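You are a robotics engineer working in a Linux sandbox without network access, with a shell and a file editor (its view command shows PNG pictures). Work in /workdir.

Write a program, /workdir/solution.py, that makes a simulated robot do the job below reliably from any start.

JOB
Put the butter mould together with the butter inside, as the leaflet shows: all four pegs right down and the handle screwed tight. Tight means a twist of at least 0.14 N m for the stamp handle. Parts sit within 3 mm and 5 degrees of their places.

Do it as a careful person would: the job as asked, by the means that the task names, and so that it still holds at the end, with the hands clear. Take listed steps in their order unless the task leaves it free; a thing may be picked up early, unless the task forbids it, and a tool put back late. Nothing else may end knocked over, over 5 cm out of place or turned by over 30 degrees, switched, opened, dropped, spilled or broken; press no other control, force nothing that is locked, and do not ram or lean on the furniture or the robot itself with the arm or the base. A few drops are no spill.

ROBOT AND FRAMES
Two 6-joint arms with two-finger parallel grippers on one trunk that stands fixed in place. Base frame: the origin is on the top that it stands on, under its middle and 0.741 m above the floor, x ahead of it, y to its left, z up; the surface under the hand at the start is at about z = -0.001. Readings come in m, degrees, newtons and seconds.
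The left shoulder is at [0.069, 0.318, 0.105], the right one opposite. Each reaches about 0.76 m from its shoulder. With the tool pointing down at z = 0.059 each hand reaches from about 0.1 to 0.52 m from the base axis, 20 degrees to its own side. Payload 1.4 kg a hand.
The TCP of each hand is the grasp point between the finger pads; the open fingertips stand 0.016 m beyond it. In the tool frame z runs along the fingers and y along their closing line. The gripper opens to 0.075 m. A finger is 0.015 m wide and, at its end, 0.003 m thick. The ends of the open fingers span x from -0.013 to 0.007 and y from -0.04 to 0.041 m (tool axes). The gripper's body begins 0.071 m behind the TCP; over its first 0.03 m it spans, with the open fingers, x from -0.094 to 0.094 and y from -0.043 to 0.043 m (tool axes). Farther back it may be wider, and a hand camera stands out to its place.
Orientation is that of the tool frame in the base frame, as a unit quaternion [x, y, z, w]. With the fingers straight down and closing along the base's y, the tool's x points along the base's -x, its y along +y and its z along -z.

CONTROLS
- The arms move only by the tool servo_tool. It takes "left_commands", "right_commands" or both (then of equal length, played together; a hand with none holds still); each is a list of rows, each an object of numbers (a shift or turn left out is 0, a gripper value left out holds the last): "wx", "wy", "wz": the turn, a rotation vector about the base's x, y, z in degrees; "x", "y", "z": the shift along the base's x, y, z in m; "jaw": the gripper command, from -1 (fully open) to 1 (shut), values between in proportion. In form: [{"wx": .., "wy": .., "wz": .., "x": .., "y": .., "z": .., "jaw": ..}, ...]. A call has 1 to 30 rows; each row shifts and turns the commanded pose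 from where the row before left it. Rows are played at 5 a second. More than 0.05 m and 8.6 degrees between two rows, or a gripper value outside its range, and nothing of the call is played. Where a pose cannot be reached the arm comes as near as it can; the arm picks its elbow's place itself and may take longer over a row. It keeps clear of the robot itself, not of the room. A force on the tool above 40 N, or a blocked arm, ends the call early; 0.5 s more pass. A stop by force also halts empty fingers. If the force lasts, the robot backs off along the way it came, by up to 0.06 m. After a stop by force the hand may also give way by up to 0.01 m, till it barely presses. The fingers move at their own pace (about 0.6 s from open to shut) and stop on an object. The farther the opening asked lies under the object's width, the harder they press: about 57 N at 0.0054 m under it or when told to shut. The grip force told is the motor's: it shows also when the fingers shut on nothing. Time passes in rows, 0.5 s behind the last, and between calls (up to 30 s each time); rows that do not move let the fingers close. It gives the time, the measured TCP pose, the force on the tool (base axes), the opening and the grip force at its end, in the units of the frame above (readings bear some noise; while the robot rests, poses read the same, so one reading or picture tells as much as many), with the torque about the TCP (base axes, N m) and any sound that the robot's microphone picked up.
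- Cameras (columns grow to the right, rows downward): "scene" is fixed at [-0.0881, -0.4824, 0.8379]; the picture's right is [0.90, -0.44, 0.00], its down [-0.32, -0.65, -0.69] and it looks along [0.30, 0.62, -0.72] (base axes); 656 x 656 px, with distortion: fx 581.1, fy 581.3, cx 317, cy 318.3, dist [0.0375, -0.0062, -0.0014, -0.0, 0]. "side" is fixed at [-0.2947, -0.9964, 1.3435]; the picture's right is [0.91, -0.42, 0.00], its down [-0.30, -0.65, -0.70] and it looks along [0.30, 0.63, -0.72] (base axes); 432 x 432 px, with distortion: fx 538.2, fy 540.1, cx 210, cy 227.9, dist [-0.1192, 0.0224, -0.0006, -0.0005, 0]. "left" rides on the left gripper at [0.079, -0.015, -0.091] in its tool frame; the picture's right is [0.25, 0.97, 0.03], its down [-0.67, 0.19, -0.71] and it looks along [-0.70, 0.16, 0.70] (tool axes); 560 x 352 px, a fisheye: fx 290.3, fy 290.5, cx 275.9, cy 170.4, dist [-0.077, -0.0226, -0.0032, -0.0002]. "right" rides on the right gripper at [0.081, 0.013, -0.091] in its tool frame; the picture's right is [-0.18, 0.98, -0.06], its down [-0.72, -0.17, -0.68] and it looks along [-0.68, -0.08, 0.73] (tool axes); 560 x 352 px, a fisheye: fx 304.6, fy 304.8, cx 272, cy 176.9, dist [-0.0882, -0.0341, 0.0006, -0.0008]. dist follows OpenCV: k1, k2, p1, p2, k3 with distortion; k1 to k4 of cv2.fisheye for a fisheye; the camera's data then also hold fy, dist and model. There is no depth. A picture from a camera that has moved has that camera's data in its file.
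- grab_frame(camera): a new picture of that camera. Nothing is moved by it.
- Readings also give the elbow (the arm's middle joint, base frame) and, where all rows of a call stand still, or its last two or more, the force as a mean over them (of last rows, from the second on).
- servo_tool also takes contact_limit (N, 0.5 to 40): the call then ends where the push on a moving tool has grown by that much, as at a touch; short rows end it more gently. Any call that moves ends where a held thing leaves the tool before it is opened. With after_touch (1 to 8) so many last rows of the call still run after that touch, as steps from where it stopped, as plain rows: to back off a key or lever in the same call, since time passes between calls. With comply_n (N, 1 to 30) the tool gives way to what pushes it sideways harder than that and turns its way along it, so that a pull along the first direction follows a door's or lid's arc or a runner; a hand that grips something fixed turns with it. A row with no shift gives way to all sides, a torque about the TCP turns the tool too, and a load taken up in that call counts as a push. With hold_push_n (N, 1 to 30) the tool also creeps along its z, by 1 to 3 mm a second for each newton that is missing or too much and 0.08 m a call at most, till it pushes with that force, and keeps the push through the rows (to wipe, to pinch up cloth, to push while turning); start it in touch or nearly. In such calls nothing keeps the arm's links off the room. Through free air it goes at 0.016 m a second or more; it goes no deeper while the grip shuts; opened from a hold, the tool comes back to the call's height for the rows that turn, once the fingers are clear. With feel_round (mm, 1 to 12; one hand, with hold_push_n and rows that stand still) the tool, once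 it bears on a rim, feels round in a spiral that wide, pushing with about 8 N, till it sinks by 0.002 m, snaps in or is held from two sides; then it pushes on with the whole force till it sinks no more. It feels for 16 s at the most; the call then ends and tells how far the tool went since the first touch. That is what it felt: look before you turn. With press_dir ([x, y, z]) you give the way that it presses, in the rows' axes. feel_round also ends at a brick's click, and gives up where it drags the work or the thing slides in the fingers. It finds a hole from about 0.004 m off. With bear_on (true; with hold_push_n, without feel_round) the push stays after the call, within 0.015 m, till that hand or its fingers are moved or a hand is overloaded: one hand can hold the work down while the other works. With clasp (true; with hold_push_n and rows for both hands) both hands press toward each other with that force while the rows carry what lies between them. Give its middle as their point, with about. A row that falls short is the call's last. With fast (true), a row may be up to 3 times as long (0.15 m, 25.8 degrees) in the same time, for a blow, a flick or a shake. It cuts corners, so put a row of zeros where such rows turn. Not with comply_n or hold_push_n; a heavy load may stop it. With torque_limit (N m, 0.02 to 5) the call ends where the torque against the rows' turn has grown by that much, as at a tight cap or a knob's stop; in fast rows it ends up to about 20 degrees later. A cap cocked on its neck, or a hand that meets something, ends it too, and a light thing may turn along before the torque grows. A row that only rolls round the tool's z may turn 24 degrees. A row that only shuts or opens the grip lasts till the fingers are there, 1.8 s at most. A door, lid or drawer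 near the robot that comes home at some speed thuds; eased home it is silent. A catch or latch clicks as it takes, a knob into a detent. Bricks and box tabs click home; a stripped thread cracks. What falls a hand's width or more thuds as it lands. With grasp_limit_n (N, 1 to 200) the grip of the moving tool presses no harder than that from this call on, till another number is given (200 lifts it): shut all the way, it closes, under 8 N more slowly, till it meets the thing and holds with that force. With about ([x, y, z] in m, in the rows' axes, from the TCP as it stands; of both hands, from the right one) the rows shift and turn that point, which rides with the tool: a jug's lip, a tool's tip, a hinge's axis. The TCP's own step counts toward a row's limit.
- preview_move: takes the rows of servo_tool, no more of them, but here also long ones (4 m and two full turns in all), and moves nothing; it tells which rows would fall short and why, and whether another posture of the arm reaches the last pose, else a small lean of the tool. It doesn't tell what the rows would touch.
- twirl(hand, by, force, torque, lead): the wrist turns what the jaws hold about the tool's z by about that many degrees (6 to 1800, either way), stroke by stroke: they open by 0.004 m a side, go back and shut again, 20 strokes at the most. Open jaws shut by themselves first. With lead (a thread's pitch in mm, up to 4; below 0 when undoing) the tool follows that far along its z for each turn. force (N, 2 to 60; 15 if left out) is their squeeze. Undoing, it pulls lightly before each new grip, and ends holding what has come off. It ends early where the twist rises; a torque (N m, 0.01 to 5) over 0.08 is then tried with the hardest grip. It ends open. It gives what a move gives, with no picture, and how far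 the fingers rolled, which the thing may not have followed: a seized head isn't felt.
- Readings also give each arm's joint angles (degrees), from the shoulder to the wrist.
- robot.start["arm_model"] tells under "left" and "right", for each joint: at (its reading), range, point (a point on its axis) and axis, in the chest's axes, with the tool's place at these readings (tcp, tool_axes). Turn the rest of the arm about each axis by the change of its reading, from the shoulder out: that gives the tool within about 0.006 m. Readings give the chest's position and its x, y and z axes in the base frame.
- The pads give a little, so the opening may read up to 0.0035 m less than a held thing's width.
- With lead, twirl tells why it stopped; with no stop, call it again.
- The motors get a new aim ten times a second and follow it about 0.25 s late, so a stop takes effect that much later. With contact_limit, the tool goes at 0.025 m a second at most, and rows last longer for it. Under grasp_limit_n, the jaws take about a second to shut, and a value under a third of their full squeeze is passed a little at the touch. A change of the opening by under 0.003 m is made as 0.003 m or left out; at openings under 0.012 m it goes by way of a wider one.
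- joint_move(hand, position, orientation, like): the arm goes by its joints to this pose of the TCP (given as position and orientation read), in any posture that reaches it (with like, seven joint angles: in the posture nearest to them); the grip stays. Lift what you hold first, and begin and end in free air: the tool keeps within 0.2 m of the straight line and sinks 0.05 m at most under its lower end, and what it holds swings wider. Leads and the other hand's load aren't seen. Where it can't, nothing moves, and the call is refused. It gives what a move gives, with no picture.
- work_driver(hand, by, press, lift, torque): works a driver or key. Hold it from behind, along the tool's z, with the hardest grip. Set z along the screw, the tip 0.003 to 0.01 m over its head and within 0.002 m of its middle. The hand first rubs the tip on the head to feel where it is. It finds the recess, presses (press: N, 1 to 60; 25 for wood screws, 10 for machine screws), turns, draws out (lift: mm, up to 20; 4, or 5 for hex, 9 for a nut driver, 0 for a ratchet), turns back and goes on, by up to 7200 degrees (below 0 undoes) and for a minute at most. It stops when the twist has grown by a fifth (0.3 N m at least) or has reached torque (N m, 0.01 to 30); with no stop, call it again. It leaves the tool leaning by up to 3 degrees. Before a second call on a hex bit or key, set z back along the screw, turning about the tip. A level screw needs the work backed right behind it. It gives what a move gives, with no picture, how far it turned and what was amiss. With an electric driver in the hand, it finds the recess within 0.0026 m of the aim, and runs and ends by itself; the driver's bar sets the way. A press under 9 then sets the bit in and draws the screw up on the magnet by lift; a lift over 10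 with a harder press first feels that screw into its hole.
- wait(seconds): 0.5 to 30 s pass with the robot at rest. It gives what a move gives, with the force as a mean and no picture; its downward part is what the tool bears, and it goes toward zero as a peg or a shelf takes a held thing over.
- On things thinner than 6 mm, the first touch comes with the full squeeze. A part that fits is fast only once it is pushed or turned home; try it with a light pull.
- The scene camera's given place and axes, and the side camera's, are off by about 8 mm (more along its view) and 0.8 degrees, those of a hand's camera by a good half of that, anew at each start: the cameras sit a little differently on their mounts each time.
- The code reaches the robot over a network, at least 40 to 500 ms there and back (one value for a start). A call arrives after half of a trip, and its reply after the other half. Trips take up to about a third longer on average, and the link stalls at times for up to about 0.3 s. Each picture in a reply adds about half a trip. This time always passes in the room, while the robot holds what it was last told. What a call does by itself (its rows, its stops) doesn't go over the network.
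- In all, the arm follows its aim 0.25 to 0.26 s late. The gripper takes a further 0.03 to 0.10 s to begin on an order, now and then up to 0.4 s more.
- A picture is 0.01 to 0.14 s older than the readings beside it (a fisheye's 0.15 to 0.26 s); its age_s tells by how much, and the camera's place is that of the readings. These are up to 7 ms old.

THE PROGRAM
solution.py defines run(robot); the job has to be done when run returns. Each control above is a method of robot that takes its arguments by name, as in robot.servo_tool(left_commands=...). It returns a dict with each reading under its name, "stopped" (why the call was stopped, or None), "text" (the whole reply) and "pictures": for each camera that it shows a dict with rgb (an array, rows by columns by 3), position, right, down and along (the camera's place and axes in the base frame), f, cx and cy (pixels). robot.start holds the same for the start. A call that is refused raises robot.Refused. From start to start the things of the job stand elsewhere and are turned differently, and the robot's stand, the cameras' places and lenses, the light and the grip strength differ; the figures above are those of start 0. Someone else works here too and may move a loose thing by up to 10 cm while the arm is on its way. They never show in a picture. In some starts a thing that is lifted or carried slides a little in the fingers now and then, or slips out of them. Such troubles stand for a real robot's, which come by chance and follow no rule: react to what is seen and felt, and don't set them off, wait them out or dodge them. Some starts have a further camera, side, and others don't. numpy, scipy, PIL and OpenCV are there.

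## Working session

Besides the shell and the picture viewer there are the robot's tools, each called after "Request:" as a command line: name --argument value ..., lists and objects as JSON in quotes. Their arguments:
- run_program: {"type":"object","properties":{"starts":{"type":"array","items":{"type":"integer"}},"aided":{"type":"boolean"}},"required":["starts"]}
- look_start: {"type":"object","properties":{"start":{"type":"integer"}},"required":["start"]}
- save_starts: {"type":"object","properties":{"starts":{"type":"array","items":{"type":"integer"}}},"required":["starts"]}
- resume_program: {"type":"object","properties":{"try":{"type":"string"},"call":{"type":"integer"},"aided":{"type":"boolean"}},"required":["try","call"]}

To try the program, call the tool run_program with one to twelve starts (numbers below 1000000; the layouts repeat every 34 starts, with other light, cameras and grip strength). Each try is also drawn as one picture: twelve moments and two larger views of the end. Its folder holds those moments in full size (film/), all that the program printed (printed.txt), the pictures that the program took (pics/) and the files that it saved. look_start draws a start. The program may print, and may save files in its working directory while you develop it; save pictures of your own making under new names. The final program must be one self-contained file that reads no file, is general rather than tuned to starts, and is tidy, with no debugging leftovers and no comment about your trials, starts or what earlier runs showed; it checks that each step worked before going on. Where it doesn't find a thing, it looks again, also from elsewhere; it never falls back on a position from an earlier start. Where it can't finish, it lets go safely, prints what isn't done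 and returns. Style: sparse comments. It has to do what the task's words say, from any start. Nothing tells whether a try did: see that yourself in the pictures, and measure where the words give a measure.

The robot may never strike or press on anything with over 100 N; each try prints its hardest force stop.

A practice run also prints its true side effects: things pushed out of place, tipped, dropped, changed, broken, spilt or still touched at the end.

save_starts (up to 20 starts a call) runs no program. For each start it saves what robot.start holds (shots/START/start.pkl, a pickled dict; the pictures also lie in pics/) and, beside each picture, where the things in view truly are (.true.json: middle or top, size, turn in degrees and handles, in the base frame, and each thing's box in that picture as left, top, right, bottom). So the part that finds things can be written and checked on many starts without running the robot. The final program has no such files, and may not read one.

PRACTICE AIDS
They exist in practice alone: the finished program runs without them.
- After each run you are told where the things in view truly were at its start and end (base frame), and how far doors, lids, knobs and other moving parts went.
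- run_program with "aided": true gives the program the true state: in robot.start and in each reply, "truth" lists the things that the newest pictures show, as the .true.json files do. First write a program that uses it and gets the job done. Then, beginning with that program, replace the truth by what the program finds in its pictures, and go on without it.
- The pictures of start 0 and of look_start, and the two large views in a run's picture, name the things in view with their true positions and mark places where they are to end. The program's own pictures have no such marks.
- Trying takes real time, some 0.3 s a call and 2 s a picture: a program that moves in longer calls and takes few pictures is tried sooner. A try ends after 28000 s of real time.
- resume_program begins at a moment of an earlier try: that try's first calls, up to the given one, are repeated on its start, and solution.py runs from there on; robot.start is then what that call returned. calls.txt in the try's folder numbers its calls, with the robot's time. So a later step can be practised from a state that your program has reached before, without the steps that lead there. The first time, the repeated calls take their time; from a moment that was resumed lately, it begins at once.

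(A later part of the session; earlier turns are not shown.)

```bash
cd /workdir && cat src/e_arm.py src/g_scene.py
```

```text
# ---------------------------------------------------------------- one arm

LAG = np.array([0.4, 0.95, 0.9, 0.75, 0.75, 0.65])  # a moving joint trails its command by this much
BREAKAWAY = np.array([0.5, 1.0, 1.0, 0.85, 0.8, 0.6])
PLAY = np.array([0.17, 0.06, 0.02, 0.02, 0.05, 0.04])
MOST_LEAD = np.array([1, 1, 1, 5, 5, 2])
STIFFNESS = np.array([80, 80, 80, 10, 10, 10]) * RAD
TUCKED = np.array([0, -10, -15, -6, 0, 0.0])
REST = np.array([0, 25.4, -16.3, -8.4, 0, 0])  # the posture in which the position reads true

# An arm's errors by row: joint zeros, sag per N m, sine and cosine terms, foot, tool, reading at rest.
ERROR_MEAN = np.array([[0, 0, 0, 0, 0, 0], [0, 0.03, 0.02, 0.23, 0.05, 0], [0, 0, 0, 0, 0, 0], [0, 0, 0, 0, 0, 0],
                       [0, 0, 5, 0, -0.5, 0], [0, 0, 0, 0, 0, 0], [0, 0, -5, 0, 0, 0]])
ERROR_SPREAD = np.array([[1, 1.5, 1.5, 4, 4, 4], [0, 0.05, 0.05, 0.15, 0.15, 0], [0.7] * 6, [0.7] * 6,
                         [2, 2, 6, 0.5, 0.6, 0], [0.6, 0.6, 0.6, 0.2, 0.2, 0.2], [2, 2, 6, 0, 0, 0]])

# Balls (x, y, z, radius) that cover a finger, the rest of the hand, and the links by their number.
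FINGER_BALLS = np.array([(2.5, 1, 12, 3), (-5.5, 1.5, 10, 3), (1, 2.5, 2, 4.5), (-12, 3, 2, 4), (0, 4, -11, 5.5),
                         (-21, 4, -7, 4.5), (-30, 6, -17, 6), (-3, 8, -30, 9), (-41, 9, -31, 9), (-55, 13, -48, 12),
                         (-85, 13, -60, 12), (-6, 13, -56, 12), (-30, 13, -52, 12)])
HAND_BALLS = np.array([(x, y, -84, 25) for x in (-18, -70) for y in (-40, 0, 40)]
                      + [(-44, 0, -115, 36), (-44, 0, -160, 38), (10, 0, -118, 14), (45, 0, -110, 16)])
LINK_BALLS = [(3, (68, 0, 0), 46), (3, (0, 0, 74), 48), (2, (-70, 0, 0), 42), (2, (-140, 0, 0), 42),
              (2, (-200, 0, -10), 50), (1, (0, 0, 0), 52), (1, (0, 0, -70), 42), (1, (0, 0, -130), 36),
              (1, (0, 0, -190), 40), (0, (0, 0, 0), 48), (0, (-20, 0, -60), 48)]


class Trouble(Exception):
    pass


class Lost(Trouble):
    def __init__(self, thing):
        super().__init__(f"the {thing.kind} is not where it was")
        self.thing = thing


def true_pose(hand, errors, q):
    zero, sag, sine, cosine, foot, tool, _ = errors
    q = q + zero + sag * weight_torques(hand, q) + sine * np.sin(q * RAD) + cosine * (np.cos(q * RAD) - 1)
    return pose(FOOT[hand]) @ twist(foot) @ pose(-FOOT[hand]) @ forward(hand, q) @ twist(tool)


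def reading_shift(hand, errors):
    return (true_pose(hand, errors, REST) - forward(hand, REST))[:3, 3] + errors[6, :3]


class Arm:
    """Poses are in the base frame, shifted so that the table's top is at z = 0."""

    def __init__(self, robot, hand):
        self.robot, self.hand = robot, hand
        self.outward = 1 if hand == "left" else -1
        self.parking = TUCKED + (65 * self.outward, 0, 0, 0, 0, 0)
        self.errors = ERROR_MEAN
        self.slack = pose()  # what the latest picture adds to the model
        self.way = np.zeros(6)  # where each joint stands in its play
        self.doubt = np.full(6, 0.1)  # variance of the command as it is known here
        self.load = self.grip_width = 0.0
        self.held = self.mount = None
        self.note(robot.start)
        self.command = self.read

    def note(self, reply):
        self.reply = reply
        position, orientation, width = [reply[f"{self.hand}_{name}"] for name in ("position", "orientation", "width")]
        self.read = pose(np.multiply(position, 1000), Rotation.from_quat(orientation).as_matrix())
        self.width, self.torque = width * 1000, reply[f"{self.hand}_torque"][2]
        self.shift = reading_shift(self.hand, self.errors)
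        self.motors = self.angles(self.read)

    def angles(self, read):
        return inverse(self.hand, pose(-self.shift) @ read)

    @property
    def q(self):
        return self.motors - PLAY * self.way

    def place(self, q):
        return self.slack @ true_pose(self.hand, self.errors, q)

    def world(self):
        return self.place(self.q)

    def solve(self, T):
        q = wanted = inverse(self.hand, T)
        for _ in range(4):
            q = q + wanted - inverse(self.hand, self.place(q))
        return q

    def reach(self, T):
        """Like solve, but leans the tool outward where the wrist cannot bend far enough."""
        T = T.copy()
        q = self.solve(T)
        for _ in range(6):
            excess = (q[..., 3] - HIGH[3] + 0.5).clip(0, 20)
            if excess.max() < 0.2:
                break
            T[..., :3, :3] = spin(Z, q[..., 0]) @ spin(Y, -excess) @ spin(Z, -q[..., 0]) @ T[..., :3, :3]
            q = self.solve(T)
        return q

    def jacobian(self, tip):
        """Motion of a point of the tool for one degree of each joint."""
        places, axes, _ = joint_lines(self.hand, self.q + self.errors[0])
        return np.vstack([np.cross(axes, apply(self.world(), tip) - places).T * RAD, axes.T])

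    def strain(self, force):
        """How far the command has to lead the joints for the tool to exert a force."""
        return force @ self.jacobian(PAD)[:3] / RAD / 1000 / STIFFNESS

    def balls(self, q, width):
        fingers = [(FINGER_BALLS + (0, width / 2, 0, 0)) * (1, side, 1, 1) for side in SIGNS]
        local = np.vstack(fingers + [HAND_BALLS, np.r_[apply(self.mount, -8 * Z), 20]])
        tool = self.place(q)
        links = skeleton(self.hand, q + self.errors[0])
        centres = [local[:, :3] @ tool[:, :3, :3].swapaxes(1, 2) + tool[:, None, :3, 3]]
        centres += [(links[:, i, :3] @ np.r_[at, 1])[:, None] for i, at, _ in LINK_BALLS]
        return np.concatenate(centres, 1), np.r_[local[:, 3], [r for *_, r in LINK_BALLS]]

    def cargo(self):
        return apply(self.held.T, self.held.shape.outposts) if self.held else None

    def calibrate(self, sightings, board, spread):
        """Fits the errors to tool poses seen from the board. Returns the board's pose and the worst misfit."""
        reads, ways, seen, weights = [np.array(a) for a in zip(*sightings)]

        def unpack(x):
            return ERROR_MEAN + ERROR_SPREAD * x[3:].reshape(-1, 6), board @ flat(*x[:2] * spread, 0, x[2] * spread / 5)

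        def misfit(x):
            errors, placed = unpack(x)
            q = inverse(self.hand, pose(-reading_shift(self.hand, errors)) @ reads) - PLAY * ways
            D = np.linalg.inv(placed @ seen) @ true_pose(self.hand, errors, q)
            return np.r_[np.einsum("nij,nj->ni", weights, np.c_[D[:, :3, 3], rotvec(D[:, :3, :3])]).ravel(), x]

        result = least_squares(misfit, np.zeros(3 + ERROR_MEAN.size), method="lm", ftol=1e-3)
        self.errors, board = unpack(result.x)
        self.slack = pose()
        self.note(self.reply)
        return board, norm(result.fun[:6 * len(reads)].reshape(-1, 6)).max()

    def servo(self, rows, **options):
        before = self.motors
        self.note(self.robot.servo_tool(**{f"{self.hand}_commands": rows}, **options))
        self.way = (self.way + (self.motors - before) / 0.17).clip(-1, 1)
        done = not self.reply["stopped"] and "short" not in self.reply["text"]
        if not done:
            self.command, self.doubt = self.read, np.full(6, 4.0)
        if self.held and self.width < self.grip_width / 2:
            raise Lost(self.let_go())
        return done

    def play(self, joints, **options):
        """Commands these joint angles, a row each. Tells whether all were played."""
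        rows, poses = [], [self.command]
        for T in pose(self.shift) @ forward(self.hand, np.clip(joints, LOW - 1, HIGH + 1)):
            step = np.r_[T[:3, 3] - poses[-1][:3, 3], rotvec(T[:3, :3] @ poses[-1][:3, :3].T)]
            count = int(max(norm(step[:3]) / 48, norm(step[3:]) / 8.4)) + 1
            step /= count
            for rest in range(count - 1, -1, -1):
                rows.append(dict(zip(("x", "y", "z", "wx", "wy", "wz"), np.r_[step[:3] / 1000, step[3:]].tolist())))
                poses.append(pose(T[:3, 3] - rest * step[:3], rot(-rest * step[3:]) @ T[:3, :3]))
        for first in range(0, len(rows), 30):
            self.command = poses[min(first + 30, len(rows))]
            if not self.servo(rows[first:first + 30], **options):
                return False
        return True

    def follow(self, path, pace=30.0, free=True, urge=0.0, **options):
        """Moves through joint angles at pace mm a row, leading each joint by its friction."""
        corners = np.vstack([self.q, path])
        tools = forward(self.hand, corners)
        steps = []
        for a, b, A, B in zip(corners, corners[1:], tools, tools[1:]):
            d = offset(A, B)
            count = int(max(norm(d[:3]), 4.2 * norm(d[3:]), 4.2 * abs(b - a).max()) / pace) + 1
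            steps += list(np.linspace(a, b, count + 1)[1:])
        anchor, lead, run, joints = corners[0], np.zeros(6), np.zeros(6), []
        for q in steps:
            moved = (q - anchor) * (abs(q - anchor) > 0.12)
            run = np.where(moved * run < 0, 0, run) + moved
            anchor, lead = anchor + moved, np.sign(run) * (LAG + PLAY)
            joints += [q + lead] if joints else [corners[0] + lead, q + lead]
        carry = self.strain(Z * self.load)
        if not self.play(np.array(joints + joints[-1:]) + carry + urge, **options):
            return False
        self.way = np.where(abs(run) > 0.8, np.sign(run), self.way)
        if free:
            surplus = self.angles(self.command) - self.motors - np.sign(run) * LAG - carry
            gain = self.doubt / (self.doubt + 0.06) * (abs(run) > 1.5 + 2 * np.sqrt(self.doubt))
            self.command = pose(self.shift) @ forward(self.hand, self.angles(self.command) - gain * surplus)
            self.doubt = self.doubt * (1 - gain) + 0.001
            self.surplus = surplus * (gain > 0)  #DEV
        return True

    def line(self, goal, pace=6.0, free=True):
        start = self.world()
        d = offset(start, goal)
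        shares = np.linspace(0, 1, int(max(norm(d[:3]), 3 * norm(d[3:])) / pace * 1.1) + 2)[1:]
        return self.follow(self.reach(np.array([start @ twist(d * s) for s in shares])), 1.5 * pace, free)

    def push(self, goal, pace, patience):
        """Works toward a pose in touch with things. Joints that fall behind are led farther."""
        start, urge = self.world(), np.zeros(6)
        d, way = offset(start, goal), unit((goal - start)[:3, 3])
        for share in np.linspace(0, 1, int(norm(d[:3]) / pace) + 2)[1:]:
            aim = start @ twist(d * share)
            q = self.solve(aim)
            for _ in range(patience):
                if not self.follow([q], 3, False, urge):
                    return False
                urge = (urge + 0.8 * (q - self.q) * (abs(q - self.q) > 0.3)).clip(-MOST_LEAD, MOST_LEAD)
                log("  push", self.miss(aim, PAD), urge, self.reply[self.hand + "_force"])  #DEV
                if (aim - self.world())[:3, 3] @ way < 2.2:
                    break
            else:
                return False
        return True

    def dip(self, tip, depth):
        """The turn of the shoulder that lowers a point of the tool. One joint alone moves it smoothly."""
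        return np.eye(6)[1] * depth / -self.jacobian(tip)[2, 1]

    def step(self, change, urge=0.0):
        """Turns some joints by a little. The others are left unstrained, so that their friction holds them."""
        way = np.sign(change)
        aim = np.where(way != 0, self.q + change + way * (BREAKAWAY + PLAY), self.motors)
        aim = aim + self.strain(Z * self.load) + urge
        return self.play(np.array([(self.angles(self.command) + aim) / 2, aim, aim, aim]))

    def miss(self, goal, tip):
        T = self.world()
        return np.r_[apply(goal, tip) - apply(T, tip), rotvec(goal[:3, :3] @ T[:3, :3].T)]

    def settle(self, goal, tolerance, tip=(0, 0, 0), axes=np.eye(3), tries=8):
        """Brings a point of the tool within a tolerance along and about some axes, moving as few joints as will do."""
        scale = np.kron(np.eye(2), axes.T) / np.asarray(tolerance, float)[:, None]
        urge = np.zeros(6)
        for _ in range(tries):
            miss, J = scale @ self.miss(goal, tip), scale @ self.jacobian(tip)
            if abs(miss).max() < 1:
                return True
            options = []
            for chosen in list(itertools.product((0, 1), repeat=6))[1:]:
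                A = J * chosen
                change = np.linalg.solve(A.T @ A + 0.02 * np.eye(6), A.T @ miss)
                change = np.clip(change, LOW - self.q, HIGH - self.q) * chosen
                options.append((norm(miss - A @ change) ** 2 + 0.15 ** 2 * (A * A).sum(), change))
            before, change = self.q, min(options, key=lambda option: option[0])[1]
            if not self.step(change, urge):
                break
            short = before + change - self.q
            urge = (urge + 0.5 * short * (abs(short) > 0.25)).clip(-0.7, 0.7)
        return abs(scale @ self.miss(goal, tip)).max() < 1

    def open(self, width=75.0, rows=2, **options):
        self.servo([{"jaw": float(np.clip(1 - width / 37.5, -1, 1))}] * rows, **options)

    def grip(self, force=200, width=0.0):
        self.open(width, 4, grasp_limit_n=force)
        self.grip_width = self.width

    def grip_softly(self, width):
        """The opening bounds the squeeze, since the force limit may be passed at the touch."""
        for under in (2.7, 3.2, 3.7, 4.4, 5.2):
            self.open(width + 6)
            self.grip(5, width - under)
            log("soft", self.width, self.reply[f"{self.hand}_grasp_force"])  #DEV
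            if self.reply[f"{self.hand}_grasp_force"] > 4:
                return

    def let_go(self):
        part, self.held, self.load = self.held, None, 0.0
        part.rest(None, part.world())
        return part


# ---------------------------------------------------------------- the things on the table

POLE = Shape([lathe([(52, 0), (52, 38), (34, 80)]), Solid(np.vstack([ring(24, 70), ring(32, 600, -190)]))])


def level(shift, yaw, give=0.0):
    """Spread of a thing that stands on a level face."""
    return shift, shift, give, give, give, yaw


class Thing:
    """T is its pose on what carries it: another thing, an arm, or the table (None)."""

    def __init__(self, kind, T, parent=None, spread=None):
        self.kind, self.shape = kind, SHAPES[kind]
        self.rest(parent, T, spread)

    def rest(self, parent, T, spread=None):
        """From now on the thing is expected within a spread of this pose."""
        self.parent, self.T, self.expected, self.spread = parent, T, T, spread

    def world(self):
        return self.parent.world() @ self.T if self.parent else self.T

    def centre(self):
        return apply(self.world(), self.shape.centre)

    def root(self):
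        return self.parent.root() if isinstance(self.parent, Thing) else self


class View:
    """A picture, and how the arms stood when it was taken."""

    def __init__(self, data, arms, arm=None):
        self.picture, self.arm = Picture(data), arm
        if arm:
            self.read, self.way, self.width, self.slack = arm.read, arm.way, arm.width, arm.slack
        else:
            self.slack = pose(Z * ERROR_MEAN[4, 2])
        self.postures = [(a, a.q, a.width) for a in arms]
        self.paints = None

    def mount(self):
        return self.arm.mount if self.arm else pose()

    def unslacked(self):
        if not self.arm:
            return self.picture.pose
        return true_pose(self.arm.hand, self.arm.errors, self.arm.angles(self.read) - PLAY * self.way)

    def eye(self):
        return self.slack @ self.unslacked() @ self.mount()


def gripper(tool, width, traced=False):
    fingers = [Node(tool, pose(Y * s * width / 2), FINGERS[s], margin=0 if traced else 1.2, traced=traced) for s in SIGNS]
    return [tool, Node(tool, pose(), PALM, traced=False)] + fingers


class Match:
    """Fits the things named in spreads to a view, starting from guesses. The other things only hide them."""

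    def __init__(self, view, things, spreads, doubt, reaches, guesses=()):
        self.view, self.spreads = view, spreads
        tool = Node(None, inv(view.mount()))
        self.slack = Node(tool, pose(), spread=doubt)
        self.nodes = {view.arm: tool, None: Node(self.slack, inv(view.slack @ view.unslacked()))}
        pivots = [self.slack]

        def node(thing):
            if thing not in self.nodes:
                if isinstance(thing, Arm):
                    self.nodes[thing] = Node(node(None), thing.world())
                else:
                    T = guesses[thing] if thing in guesses else thing.T
                    about = pose(PAD if thing.parent is view.arm is not None else apply(T, thing.shape.centre))
                    pivots.append(Node(node(thing.parent), about, spread=spreads.get(thing)))
                    if thing.parent and thing not in guesses:
                        pivots[-1].prior = thing.expected @ inv(T) @ about
                    self.nodes[thing] = Node(pivots[-1], inv(about) @ T, thing.shape, margin=2 * (thing not in spreads),
                                             traced=thing in spreads)
            return self.nodes[thing]

        shapes = [node(t) for t in things] + (gripper(tool, view.width) if view.arm else [])
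        fit(view.picture, pivots + shapes, reaches)

    def pose(self, thing):
        return self.nodes[thing].parent.T @ self.nodes[thing].T

    def support(self, *things):
        """The share of the things' outlines that the picture shows."""
        nodes = [self.nodes[t] for t in things]
        return sum(n.support * (n.count + 1) for n in nodes) / (sum(n.count for n in nodes) + 4)

    def colour(self, thing):
        """The share of a thing's rim that has its paint."""
        picture = self.view.picture
        points, normals = self.nodes[thing].outline
        if not len(points):
            return 0.0
        u, v = picture.project(unit(points) - 2.5 * normals / picture.f)[0].round().astype(int).T
        shares = paint_shares(self.view)[thing.shape.solids[0].paint]
        return float(shares[v.clip(0, shares.shape[0] - 1), u.clip(0, shares.shape[1] - 1)].mean())

    def tool(self):
        return inv(self.slack.T @ self.nodes[None].T)

    def accept(self):
        for thing in self.spreads:
            thing.T = self.pose(thing)
        self.view.slack = self.tool() @ inv(self.view.unslacked())


class Scene:
    def __init__(self, robot):
        self.robot = robot
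        self.arms = [Arm(robot, hand) for hand in HANDS]
        self.things = []
        self.random = np.random.default_rng(0)
        for arm in self.arms:
            data = robot.start["pictures"].get(arm.hand) or robot.grab_frame(camera=arm.hand)["pictures"][arm.hand]
            arm.mount = inv(arm.read) @ Picture(data).pose

    def view(self, camera):
        arm = next((a for a in self.arms if a.hand == camera), None)
        return View(self.robot.grab_frame(camera=camera)["pictures"][camera], self.arms, arm)

    def family(self, root):
        return sorted((t for t in self.things if t.root() is root), key=lambda t: t is not root)

    def distance(self, points, ignore=(), table=True):
        """How far points are from the table and from what stands on it."""
        result = np.minimum(points[..., 2] + 130 * (not table), 130)
        standing = [(t.shape, t.world()) for t in self.things if t not in ignore and not isinstance(t.parent, Arm)]
        for shape, T in standing + [(POLE, pose())]:
            local = apply(inv(T), points)
            near = norm(local - local.clip(shape.points.min(0), shape.points.max(0))) < result
            result[near] = np.minimum(result[near], shape.gap(local[near]))
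        return result

    def clearance(self, arm, q, width, ignore=(), load=None, parked=False):
        """The least room round the arm, and round points that it carries, in each posture."""
        centres, radii = arm.balls(q, width)
        room = (self.distance(centres[:, :-2], ignore) - radii[:-2]).min(1)
        other = self.arms[arm is self.arms[0]]
        far, far_radii = other.balls((other.parking if parked else other.q)[None], other.width)
        room = np.minimum(room, (norm(centres[:, :, None] - far) - radii[:, None] - far_radii).min((1, 2)))
        hand = slice(0, -len(LINK_BALLS))
        own = norm(centres[:, hand, None] - centres[:, None, -5:]) - radii[hand, None] - radii[-5:]
        room = np.minimum(room, 2 * own.min((1, 2)))
        if load is not None:
            points = np.array([apply(T, load) for T in arm.place(q)])
            own = norm(points[:, :, None] - centres[:, None, -5:]) - radii[-5:]
            room = np.min([room, self.distance(points, ignore).min(1), own.min((1, 2))], 0)
        return room

    def route(self, arm, goal, margin=25):
        """Joint angles that lead to the goal with room to spare, or None."""
        def raised(q, by):
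            return np.clip(q + (0, -by, 0, by, 0, 0), np.minimum(LOW, q), np.maximum(HIGH - 1, q))

        def tucked(q):
            return TUCKED + q * (1, 0, 0, 0, 0, 1)

        start = arm.q
        lifts = sorted(itertools.product((0, 7, 15, 28), repeat=2), key=sum)
        paths = [[start, raised(start, a), raised(goal, b), goal] for a, b in lifts]
        paths += [[*path[:2], tucked(start), tucked(goal), *path[2:]] for path in paths]
        detours = (start + goal) / 2 + self.random.normal((0, -15, 0, 0, 0, 0), (25, 15, 20, 20, 25, 40), (120, 6))
        paths += [[start, q, goal] for q in detours.clip(LOW + 3, HIGH - 3)]
        best, chosen = -0.6 * margin, None
        for tried, path in enumerate(paths):
            q = np.vstack([np.linspace(a, b, int(abs(b - a).max() / 3) + 2) for a, b in zip(path, path[1:])])
            room = self.clearance(arm, q, arm.width, load=arm.cargo())
            gone = np.r_[0, np.cumsum(abs(np.diff(q, axis=0)).max(1))]
            needed = np.minimum(np.minimum(room[0] + 0.5 * gone, room[-1] + 0.5 * (gone[-1] - gone)) - 2, margin)
            spare = (room - needed).min()
            if spare > best and room.min() > min(room[0], room[-1], 8) - 2:
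                best, chosen = spare, np.array(path[1:])
            if best >= -margin * (tried > 30):
                break
        return chosen

    def travel(self, arm, goal, margin=25):
        path = self.route(arm, goal, margin)
        if path is None:
            log("NOWAY", arm.q, goal, self.clearance(arm, np.array([arm.q, goal]), arm.width, load=arm.cargo()))  #DEV
            raise Trouble("no free way for the arm")
        done = arm.follow(path, 22 if arm.held else 32)
        arm.slack = pose()
        if not done:
            raise Trouble("the arm was stopped on its way")

    def park(self, arm):
        if abs(arm.q - arm.parking).max() > 5:
            self.travel(arm, arm.parking)

    def viewpoints(self, arm, target, near, count):
        """Postures from which the hand's camera sees a point past the fingers, the close and steep ones first."""
        def gazes():
            tools = forward(arm.hand, q + arm.errors[0])
            return (tools @ arm.mount)[:, :3, 3], tools[:, :3, :3] @ unit(np.array([-0.5, 0, 1]))

        q = self.random.uniform((0, -50, -62, -75, -60, -112), (0, 60, 65, -5, 60, 112), (30000, 6))
        eyes, gaze = gazes()
        hits = eyes + gaze * (target - eyes)[:, 2:] / gaze[:, 2:]
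        q[:, 0] = (heading(target - FOOT[arm.hand]) - heading((hits - FOOT[arm.hand]).T) + 180) % 360 - 180
        eyes, gaze = gazes()
        rays, far = unit(target - eyes), norm(target - eyes)
        ahead = (rays * gaze).sum(1)
        good = (ahead > 0.96) & (far > near) & (rays[:, 2] < -0.45) & (eyes[:, 2] > 190) & (abs(q[:, 0]) < 130)
        q = q[good][np.argsort((far + 400 * rays[:, 2] - 2500 * ahead)[good])][:4 * count]
        return q[self.clearance(arm, q, 75, load=arm.cargo()) > 50][:count] if len(q) else q
```

```bash
cd /workdir && cat src/m_job.py
```

```text
# ---------------------------------------------------------------- the job

TRIES = 1.5 * np.array([(0, 0), (1, 0), (-1, 0), (0, 1), (0, -1), (2, 0), (-2, 0)])  # aims along and across the view
PITCH, THREAD = 1.75, 2160  # the stud takes six turns
TIGHT = 0.25  # N m beyond the running torque


class Job(Planner):
    def pick(self, arm, part, grasp):
        how = HANDLING[part.kind]

        def tool(up=0.0):
            return pose(Z * up) @ part.world() @ grasp

        def stays(wide, limit):
            before = part.centre()
            match = self.look(arm, part.root(), wide)
            log("part %.2f/%d c%.2f" % (match.support(part), match.nodes[part].count, match.colour(part)), error(part))  #DEV
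            if match.support(part) < 0.3:
                part.rest(None, part.world())
                raise Lost(part)
            return norm(part.centre() - before) < limit

        self.make_way(arm)
        above = apply(part.world(), part.shape.points)[:, 2].max() + 28 - tool()[2, 3]
        self.travel(arm, arm.reach(tool(above + 20)))
        if not stays(True, 15):
            return False
        arm.line(tool(above))
        if not stays(False, 6):
            return False
        q = arm.solve(tool())[None]
        opening = max([min(how.width + extra, 75) for extra in (26, 18, 12, 8)],
                      key=lambda w: min(self.clearance(arm, q, w, [part])[0], (w - how.width) / 2))
        arm.open(opening)
        arm.line(tool())
        goal = tool()
        arm.settle(goal, (1.2, 0.7, 1.2, 1, 1.5, 1), PAD, goal[:3, :3], 5)
        if part.kind == "butter":
            arm.grip_softly(how.width)
        else:
            arm.grip()
        log("gripped %.1f" % arm.width, arm.reply[arm.hand + "_grasp_force"], offset(arm.world(), goal))  #DEV
        if abs(arm.width - how.width + 1) > 4 or norm(offset(arm.world(), goal)) > 9:
            arm.open(max(opening, arm.width + 8))
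            self.withdraw(arm)
            raise Lost(part.root())
        part.rest(arm, twist(offset(arm.world(), goal) * (1, 0, 1, 0, 1, 0)) @ inv(grasp), IN_HAND)
        arm.held, arm.load = part, how.weight
        return True

    @staticmethod
    def withdraw(arm):
        arm.line(pose(Z * 42) @ arm.world(), 5)
        arm.open()

    def fetch(self, seat):
        """Takes up a part for a seat, by a grasp that brings it there or to a stopover."""
        parts = [seat.part] if seat.part else [t for t in self.things if t.kind == seat.kind and t.root() is not self.board]
        cost, grasp, arm, part = min(((*self.direct(p, p.world(), seat), p) for p in parts), key=lambda option: option[0])
        place = seat
        if cost > 12 and not (seat.part and seat.entered()):
            holds = {a: self.grasps(a, part, part.world()) for a in self.tuned}
            other = self.stopover(part, holds, seat)
            if other[0] < 1.5 * cost - 6:
                cost, grasp, arm, place = other
        if not np.isfinite(cost):
            raise Trouble(f"no hand can take the {seat.kind}")
        log("PLAN", part.kind, arm.hand, "tilt %.0f cost %.1f" % (np.arctan2(-grasp[2, 0], -grasp[2, 2]) / RAD, cost), "direct" if place is seat else place.T[:3, 3])  #DEV
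        if self.pick(arm, part, grasp):
            seat.part, seat.via = part, place
            if not seat.entered():
                arm.line(pose(Z * (HANDLING[part.kind].draw + 15)) @ arm.world(), 4, False)

    def enter(self, arm, seat):
        """Brings the held part a little way into its seat."""
        part, way = seat.part, seat.way
        afloat = 0.7 * (1 - way[2]) * Z
        hover = seat.tool(way * (seat.rim + 7))
        top = max([apply(t.world(), t.shape.points)[:, 2].max() for t in self.family(seat.root)], default=0)
        self.travel(arm, arm.reach(pose(Z * max(top + 20 - apply(hover, arm.cargo())[:, 2].min(), 20)) @ hover))
        self.look(arm, seat.root, True)
        if norm(offset(hover, seat.tool(way * (seat.rim + 7)))[:3]) > 5:
            return False
        arm.line(seat.tool(way * (seat.rim + 7) + 4 * afloat))
        if not seat.base:
            return True
        self.look(arm, seat.root)
        sight = (part.world() - arm.world() @ arm.mount)[:3, 3] @ seat.frame()[:3, :3]
        across, dips = unit(np.cross(way, sight)), part.kind not in ("long side", "end piece")
        for bias in TRIES @ (np.cross(across, way), across) + afloat:
            for last in (False, True):
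                tip, start = part.T[:3, 3], seat.tool(way * (seat.rim + 3) + bias)
                if dips:
                    start = arm.place(arm.solve(seat.tool(way * (seat.rim - 0.5) + bias)) + arm.dip(tip, -3.5))
                arm.settle(start, np.multiply(seat.aim, 1 if last else 2), tip, seat.frame()[:3, :3], 8 if last else 3)
                if not last:
                    self.look(arm, seat.root)
                log("settled", seat.miss(), "" if last else error(part, seat))  #DEV
            if dips:
                arm.step(arm.dip(tip, 9))
            else:
                arm.push(seat.tool(way * (seat.rim - 6) + bias), 12, 1 if way[2] else 4)
            self.look(arm, seat.root)
            log("pecked", seat.miss(), arm.reply[arm.hand + "_force"], error(part, seat))  #DEV
            if seat.entered():
                return True
            arm.line(seat.tool(way * (seat.rim + 5) + afloat), 3, False)
        return False

    def put(self, arm, seat):
        """Takes the held part to its seat and lets go."""
        part, way = seat.part, seat.way
        opening = HANDLING[part.kind].width + 9
        if not (seat.base and seat.entered()) and not self.enter(arm, seat):
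            return
        if seat.fall:
            heights = np.arange(22, seat.fall + 6, 2)
            room = self.clearance(arm, arm.solve(np.array([seat.tool(Z * h) for h in heights])), opening)
            self.hover(arm, seat, heights[np.minimum(room, 3).argmax()])
        elif way[2]:
            outward = X * np.sign(seat.T[0, 3])
            for pull in (0, 1.5, 3):
                arm.push(seat.tool(outward * pull - Z * 2.5), 9, 1)
                log("pushed", seat.miss())  #DEV
                if seat.out() < 2.5 or part.kind != "peg":
                    break
                arm.line(seat.tool(outward * (pull + 1.5) + Z * (seat.out() + 2)), 3, False)
        else:
            arm.push(seat.tool(0.5 * Z - 3.5 * way, 0.8 * np.cross(Z, way)), 8, 4)
            log("pushed", seat.miss())  #DEV
        self.release(arm, seat, opening)

    def hover(self, arm, seat, height):
        """Centres the held part over its seat."""
        arm.line(seat.tool(Z * height), 3, False)
        for _ in range(2):
            self.look(arm, seat.root, True)
            log("hover", seat.miss(), error(seat.part, seat))  #DEV
            arm.settle(seat.tool(Z * height), seat.aim, apply(seat.part.T, 15 * Z), seat.frame()[:3, :3], 5)
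        log("hovered", seat.miss())  #DEV

    def release(self, arm, seat, opening):
        part, way = seat.part, seat.way
        arm.step(np.zeros(6))
        out = seat.out()
        shift = (seat.miss()[:3] - way * out) * (1, 1, 0) + way * out * (out > 1.5 and not seat.fall)
        arm.let_go()
        part.rest(seat.base, seat.T, seat.spread)
        part.T = pose(shift) @ seat.T
        arm.open(opening)
        self.withdraw(arm)
        if seat.base:
            self.inspect(seat, arm)

    def inspect(self, seat, arm=None):
        """Notes whether the part is seen to sit right. If not, it gets a second and a third look from elsewhere."""
        part = seat.part
        for again in (not arm, True, True):
            if again:
                arm = next((view.arm for view in self.glimpse(part.centre(), 200)), arm or self.tuned[0])
            match = self.look(arm, self.board, True, {part: np.maximum(seat.spread, (1.5, 1.5, 1.5, 1.5, 1.5, 0))})
            seen = match.support(part) > 0.4
            seat.filled = seen and (abs(seat.miss()) < seat.allowed).all()
            log("RESULT", part.kind, seat.filled, "%.2f/%d c%.2f" % (match.support(part), match.nodes[part].count, match.colour(part)), seat.miss(), error(part, seat))  #DEV
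            if seat.filled:
                return
        if not seen:
            part.rest(None, part.world())
            self.seek(part)

    def fill(self, seat):
        """Takes the next step toward filling a seat. Tells whether it is filled."""
        arm = next((a for a in self.arms if a.held), None)
        checkpoint(self, "held" if arm else seat.kind)  #DEV
        if arm:
            part, hold = arm.held, (inv(arm.held.T)[None], np.zeros(1))
            if not np.isfinite(self.carry(arm, part, *hold, seat.via)[0]):
                seat.via = self.stopover(part, {arm: hold}, seat)[3]
                if not seat.via:
                    raise Trouble(f"the {part.kind} cannot be put anywhere")
            part.rest(arm, part.T @ inv(self.carry(arm, part, *hold, seat.via)[2]), part.spread)
            self.put(arm, seat.via)
        elif not seat.filled:
            self.fetch(seat)
        return seat.filled

    def insist(self, step, seat):
        """Repeats a step until it has worked, finding again what gets lost on the way."""
        lost = None
        for _ in range(16):
            try:
                if lost and lost is seat.part and norm(seat.miss()[:2]) < 6 and seat.out() < seat.rim + 10:
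                    lost.rest(seat.base, seat.T, seat.spread)
                    self.inspect(seat)
                elif lost:
                    self.seek(lost)
                lost = None
                if step(seat):
                    return
            except Lost as trouble:
                lost = trouble.thing
                log("LOST", lost.kind)  #DEV
        raise Trouble(f"the {seat.kind} does not go into its place")

    def arc(self, arm, handle, angles, lead=0.0):
        """Tool poses round the handle's ball, over the middle of the mould."""
        height, ahead = handle.world()[2, 3] + 39, heading(self.board.centre() - FOOT[arm.hand])
        return np.array([pose(apply(self.board.T, Z * (height + lead * (a - angles[0]) / 360)), rot(Z * (ahead + a)) @ DOWN)
                         for a in angles])

    def come_to(self, handle):
        """Puts open fingers round the handle. Gives the arm and the angles through which it can turn."""
        def stroke(arm):
            angles = np.arange(102, -103, -6)
            able = np.isfinite(self.strains(arm, handle, self.arc(arm, handle, angles), [0 * Z, -10 * Z], 48))
            runs = [[a for a, _ in run] for good, run in itertools.groupby(zip(angles, able), lambda item: item[1]) if good]
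            return max(runs, key=len, default=[])

        arm = max(self.tuned, key=lambda a: len(stroke(a)) - norm(FOOT[a.hand] - self.board.centre()) / 40)
        angles = stroke(arm)
        if len(angles) < 6:
            raise Trouble("no hand can turn the handle")
        middle = [angles[len(angles) // 2]]
        self.make_way(arm)
        self.travel(arm, arm.reach(pose(Z * 45) @ self.arc(arm, handle, middle)[0]))
        self.look(arm, self.board, True)
        arm.open(48)
        arm.line(self.arc(arm, handle, middle)[0])
        return arm, angles

    def take_handle(self, arm, handle, angle, force):
        if self.look(arm, self.board, True).support(handle) < 0.4:
            raise Trouble("the handle is off its stud")
        arm.settle(self.arc(arm, handle, [angle])[0], (1, 1, 1.5, 1.5, 1.5, 5), tries=4)
        arm.grip(force)
        if abs(arm.width - 32.5) > 4:
            raise Trouble("the handle is not between the fingers")

    def screw(self, seat):
        """Turns the handle down in strokes, the last ones slowly, until it is tight."""
        handle, rolled, running = seat.part, 0, [0.07]
        handle.spread = (0.5, 0.5, 5, 1, 1, 0)
        arm, angles = self.come_to(handle)
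        span = angles[0] - angles[-1]
        for _ in range(2 * THREAD // span):
            now = abs(arm.solve(self.arc(arm, handle, angles))[:, 5] - arm.q[5]).argmin()
            arm.follow(arm.reach(self.arc(arm, handle, angles[now::-1])), 35)
            force, pace = (40, 9) if rolled + span > THREAD - 100 or seat.out() < -7.5 else (18, 35)
            self.take_handle(arm, handle, angles[0], force)
            turning = arm.follow(arm.reach(self.arc(arm, handle, angles, PITCH)), pace, False, torque_limit=0.12)
            rolled += span
            log("stroke", pace, turning, arm.torque, seat.out().round(1), seat.base.T[:3, 3], error(handle))  #DEV
            if turning and arm.torque < np.median(running) + 0.12:
                running.append(arm.torque)
            elif self.tighten(arm, np.median(running) + TIGHT) and seat.out() < -5:
                arm.step(np.zeros(6))
                arm.open(48)
                self.withdraw(arm)
                return True
            arm.open(48)
        raise Trouble("the handle does not get tight")

    @staticmethod
    def tighten(arm, torque):
        """Leads the last joint ever farther while the others keep the hand over the stud. Tells whether it held."""
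        start, urge = arm.world(), np.zeros(6)
        for _ in range(16):
            if arm.torque > torque:
                return True
            rolled = offset(start, arm.world())[5]
            arm.follow([arm.solve(start @ turn(Z * (rolled + 1)))], 6, False, urge)
            urge[5] -= 0.5 * (offset(start, arm.world())[5] < rolled + 0.8 and urge[5] > -3)
            log("tighten", arm.torque, offset(start, arm.world()), urge[5])  #DEV
        return False

    def straighten(self, seat):
        """Tightening may leave the stamp askew. It is then lifted by the handle and set down in the middle."""
        stamp, handle = self.family(self.board)[-2:]
        self.inspect(seat)
        if seat.filled and norm(seat.miss()[:2]) < 1.5 and abs(seat.miss()[5]) < 2.8:
            return True
        arm, angles = self.come_to(handle)
        self.take_handle(arm, handle, angles[len(angles) // 2], 40)
        T = inv(arm.world()) @ stamp.world()
        stamp.rest(arm, pose(-Y * T[1, 3]) @ T, 1.5 * IN_HAND)
        arm.held, arm.load = stamp, HANDLING["stamp"].weight
        self.hover(arm, seat, 3)
        arm.step(arm.dip(stamp.T[:3, 3], seat.out()))
        self.release(arm, seat, 48)
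        return False

    def seats(self):
        """Where the parts belong, in the leaflet's order."""
        board = self.board
        sides = [Seat("long side", board, pose((0, s * 36.7, 20))) for s in SIGNS]
        yield from sides
        for s in SIGNS:
            end = Seat("end piece", board, flat(s * 61, 0, 20, 90), s * X)
            end.rim += max(s * side.part.T[0, 3] for side in sides)
            yield end
        yield from (Seat("peg", side.part, pose((s * 75.6, 0, 14))) for s in SIGNS for side in sides)
        yield Seat("butter", board, pose(Z * 30))
        stamp = Seat("stamp", board, pose(Z * 74))
        yield stamp
        yield Seat("handle", stamp.part, pose(Z * 26.5))

    def work(self):
        self.survey()
        seats = []
        for seat in self.seats():
            seats.append(seat)
            if resumed(self, seat):  #DEV
                continue  #DEV
            self.insist(self.fill, seat)
        checkpoint(self, "screw")  #DEV
        self.insist(self.screw, seats[-1])
        self.insist(self.straighten, seats[-2])
        for arm in self.arms:
            self.park(arm)


def run(robot):
    Job(robot).work()
```

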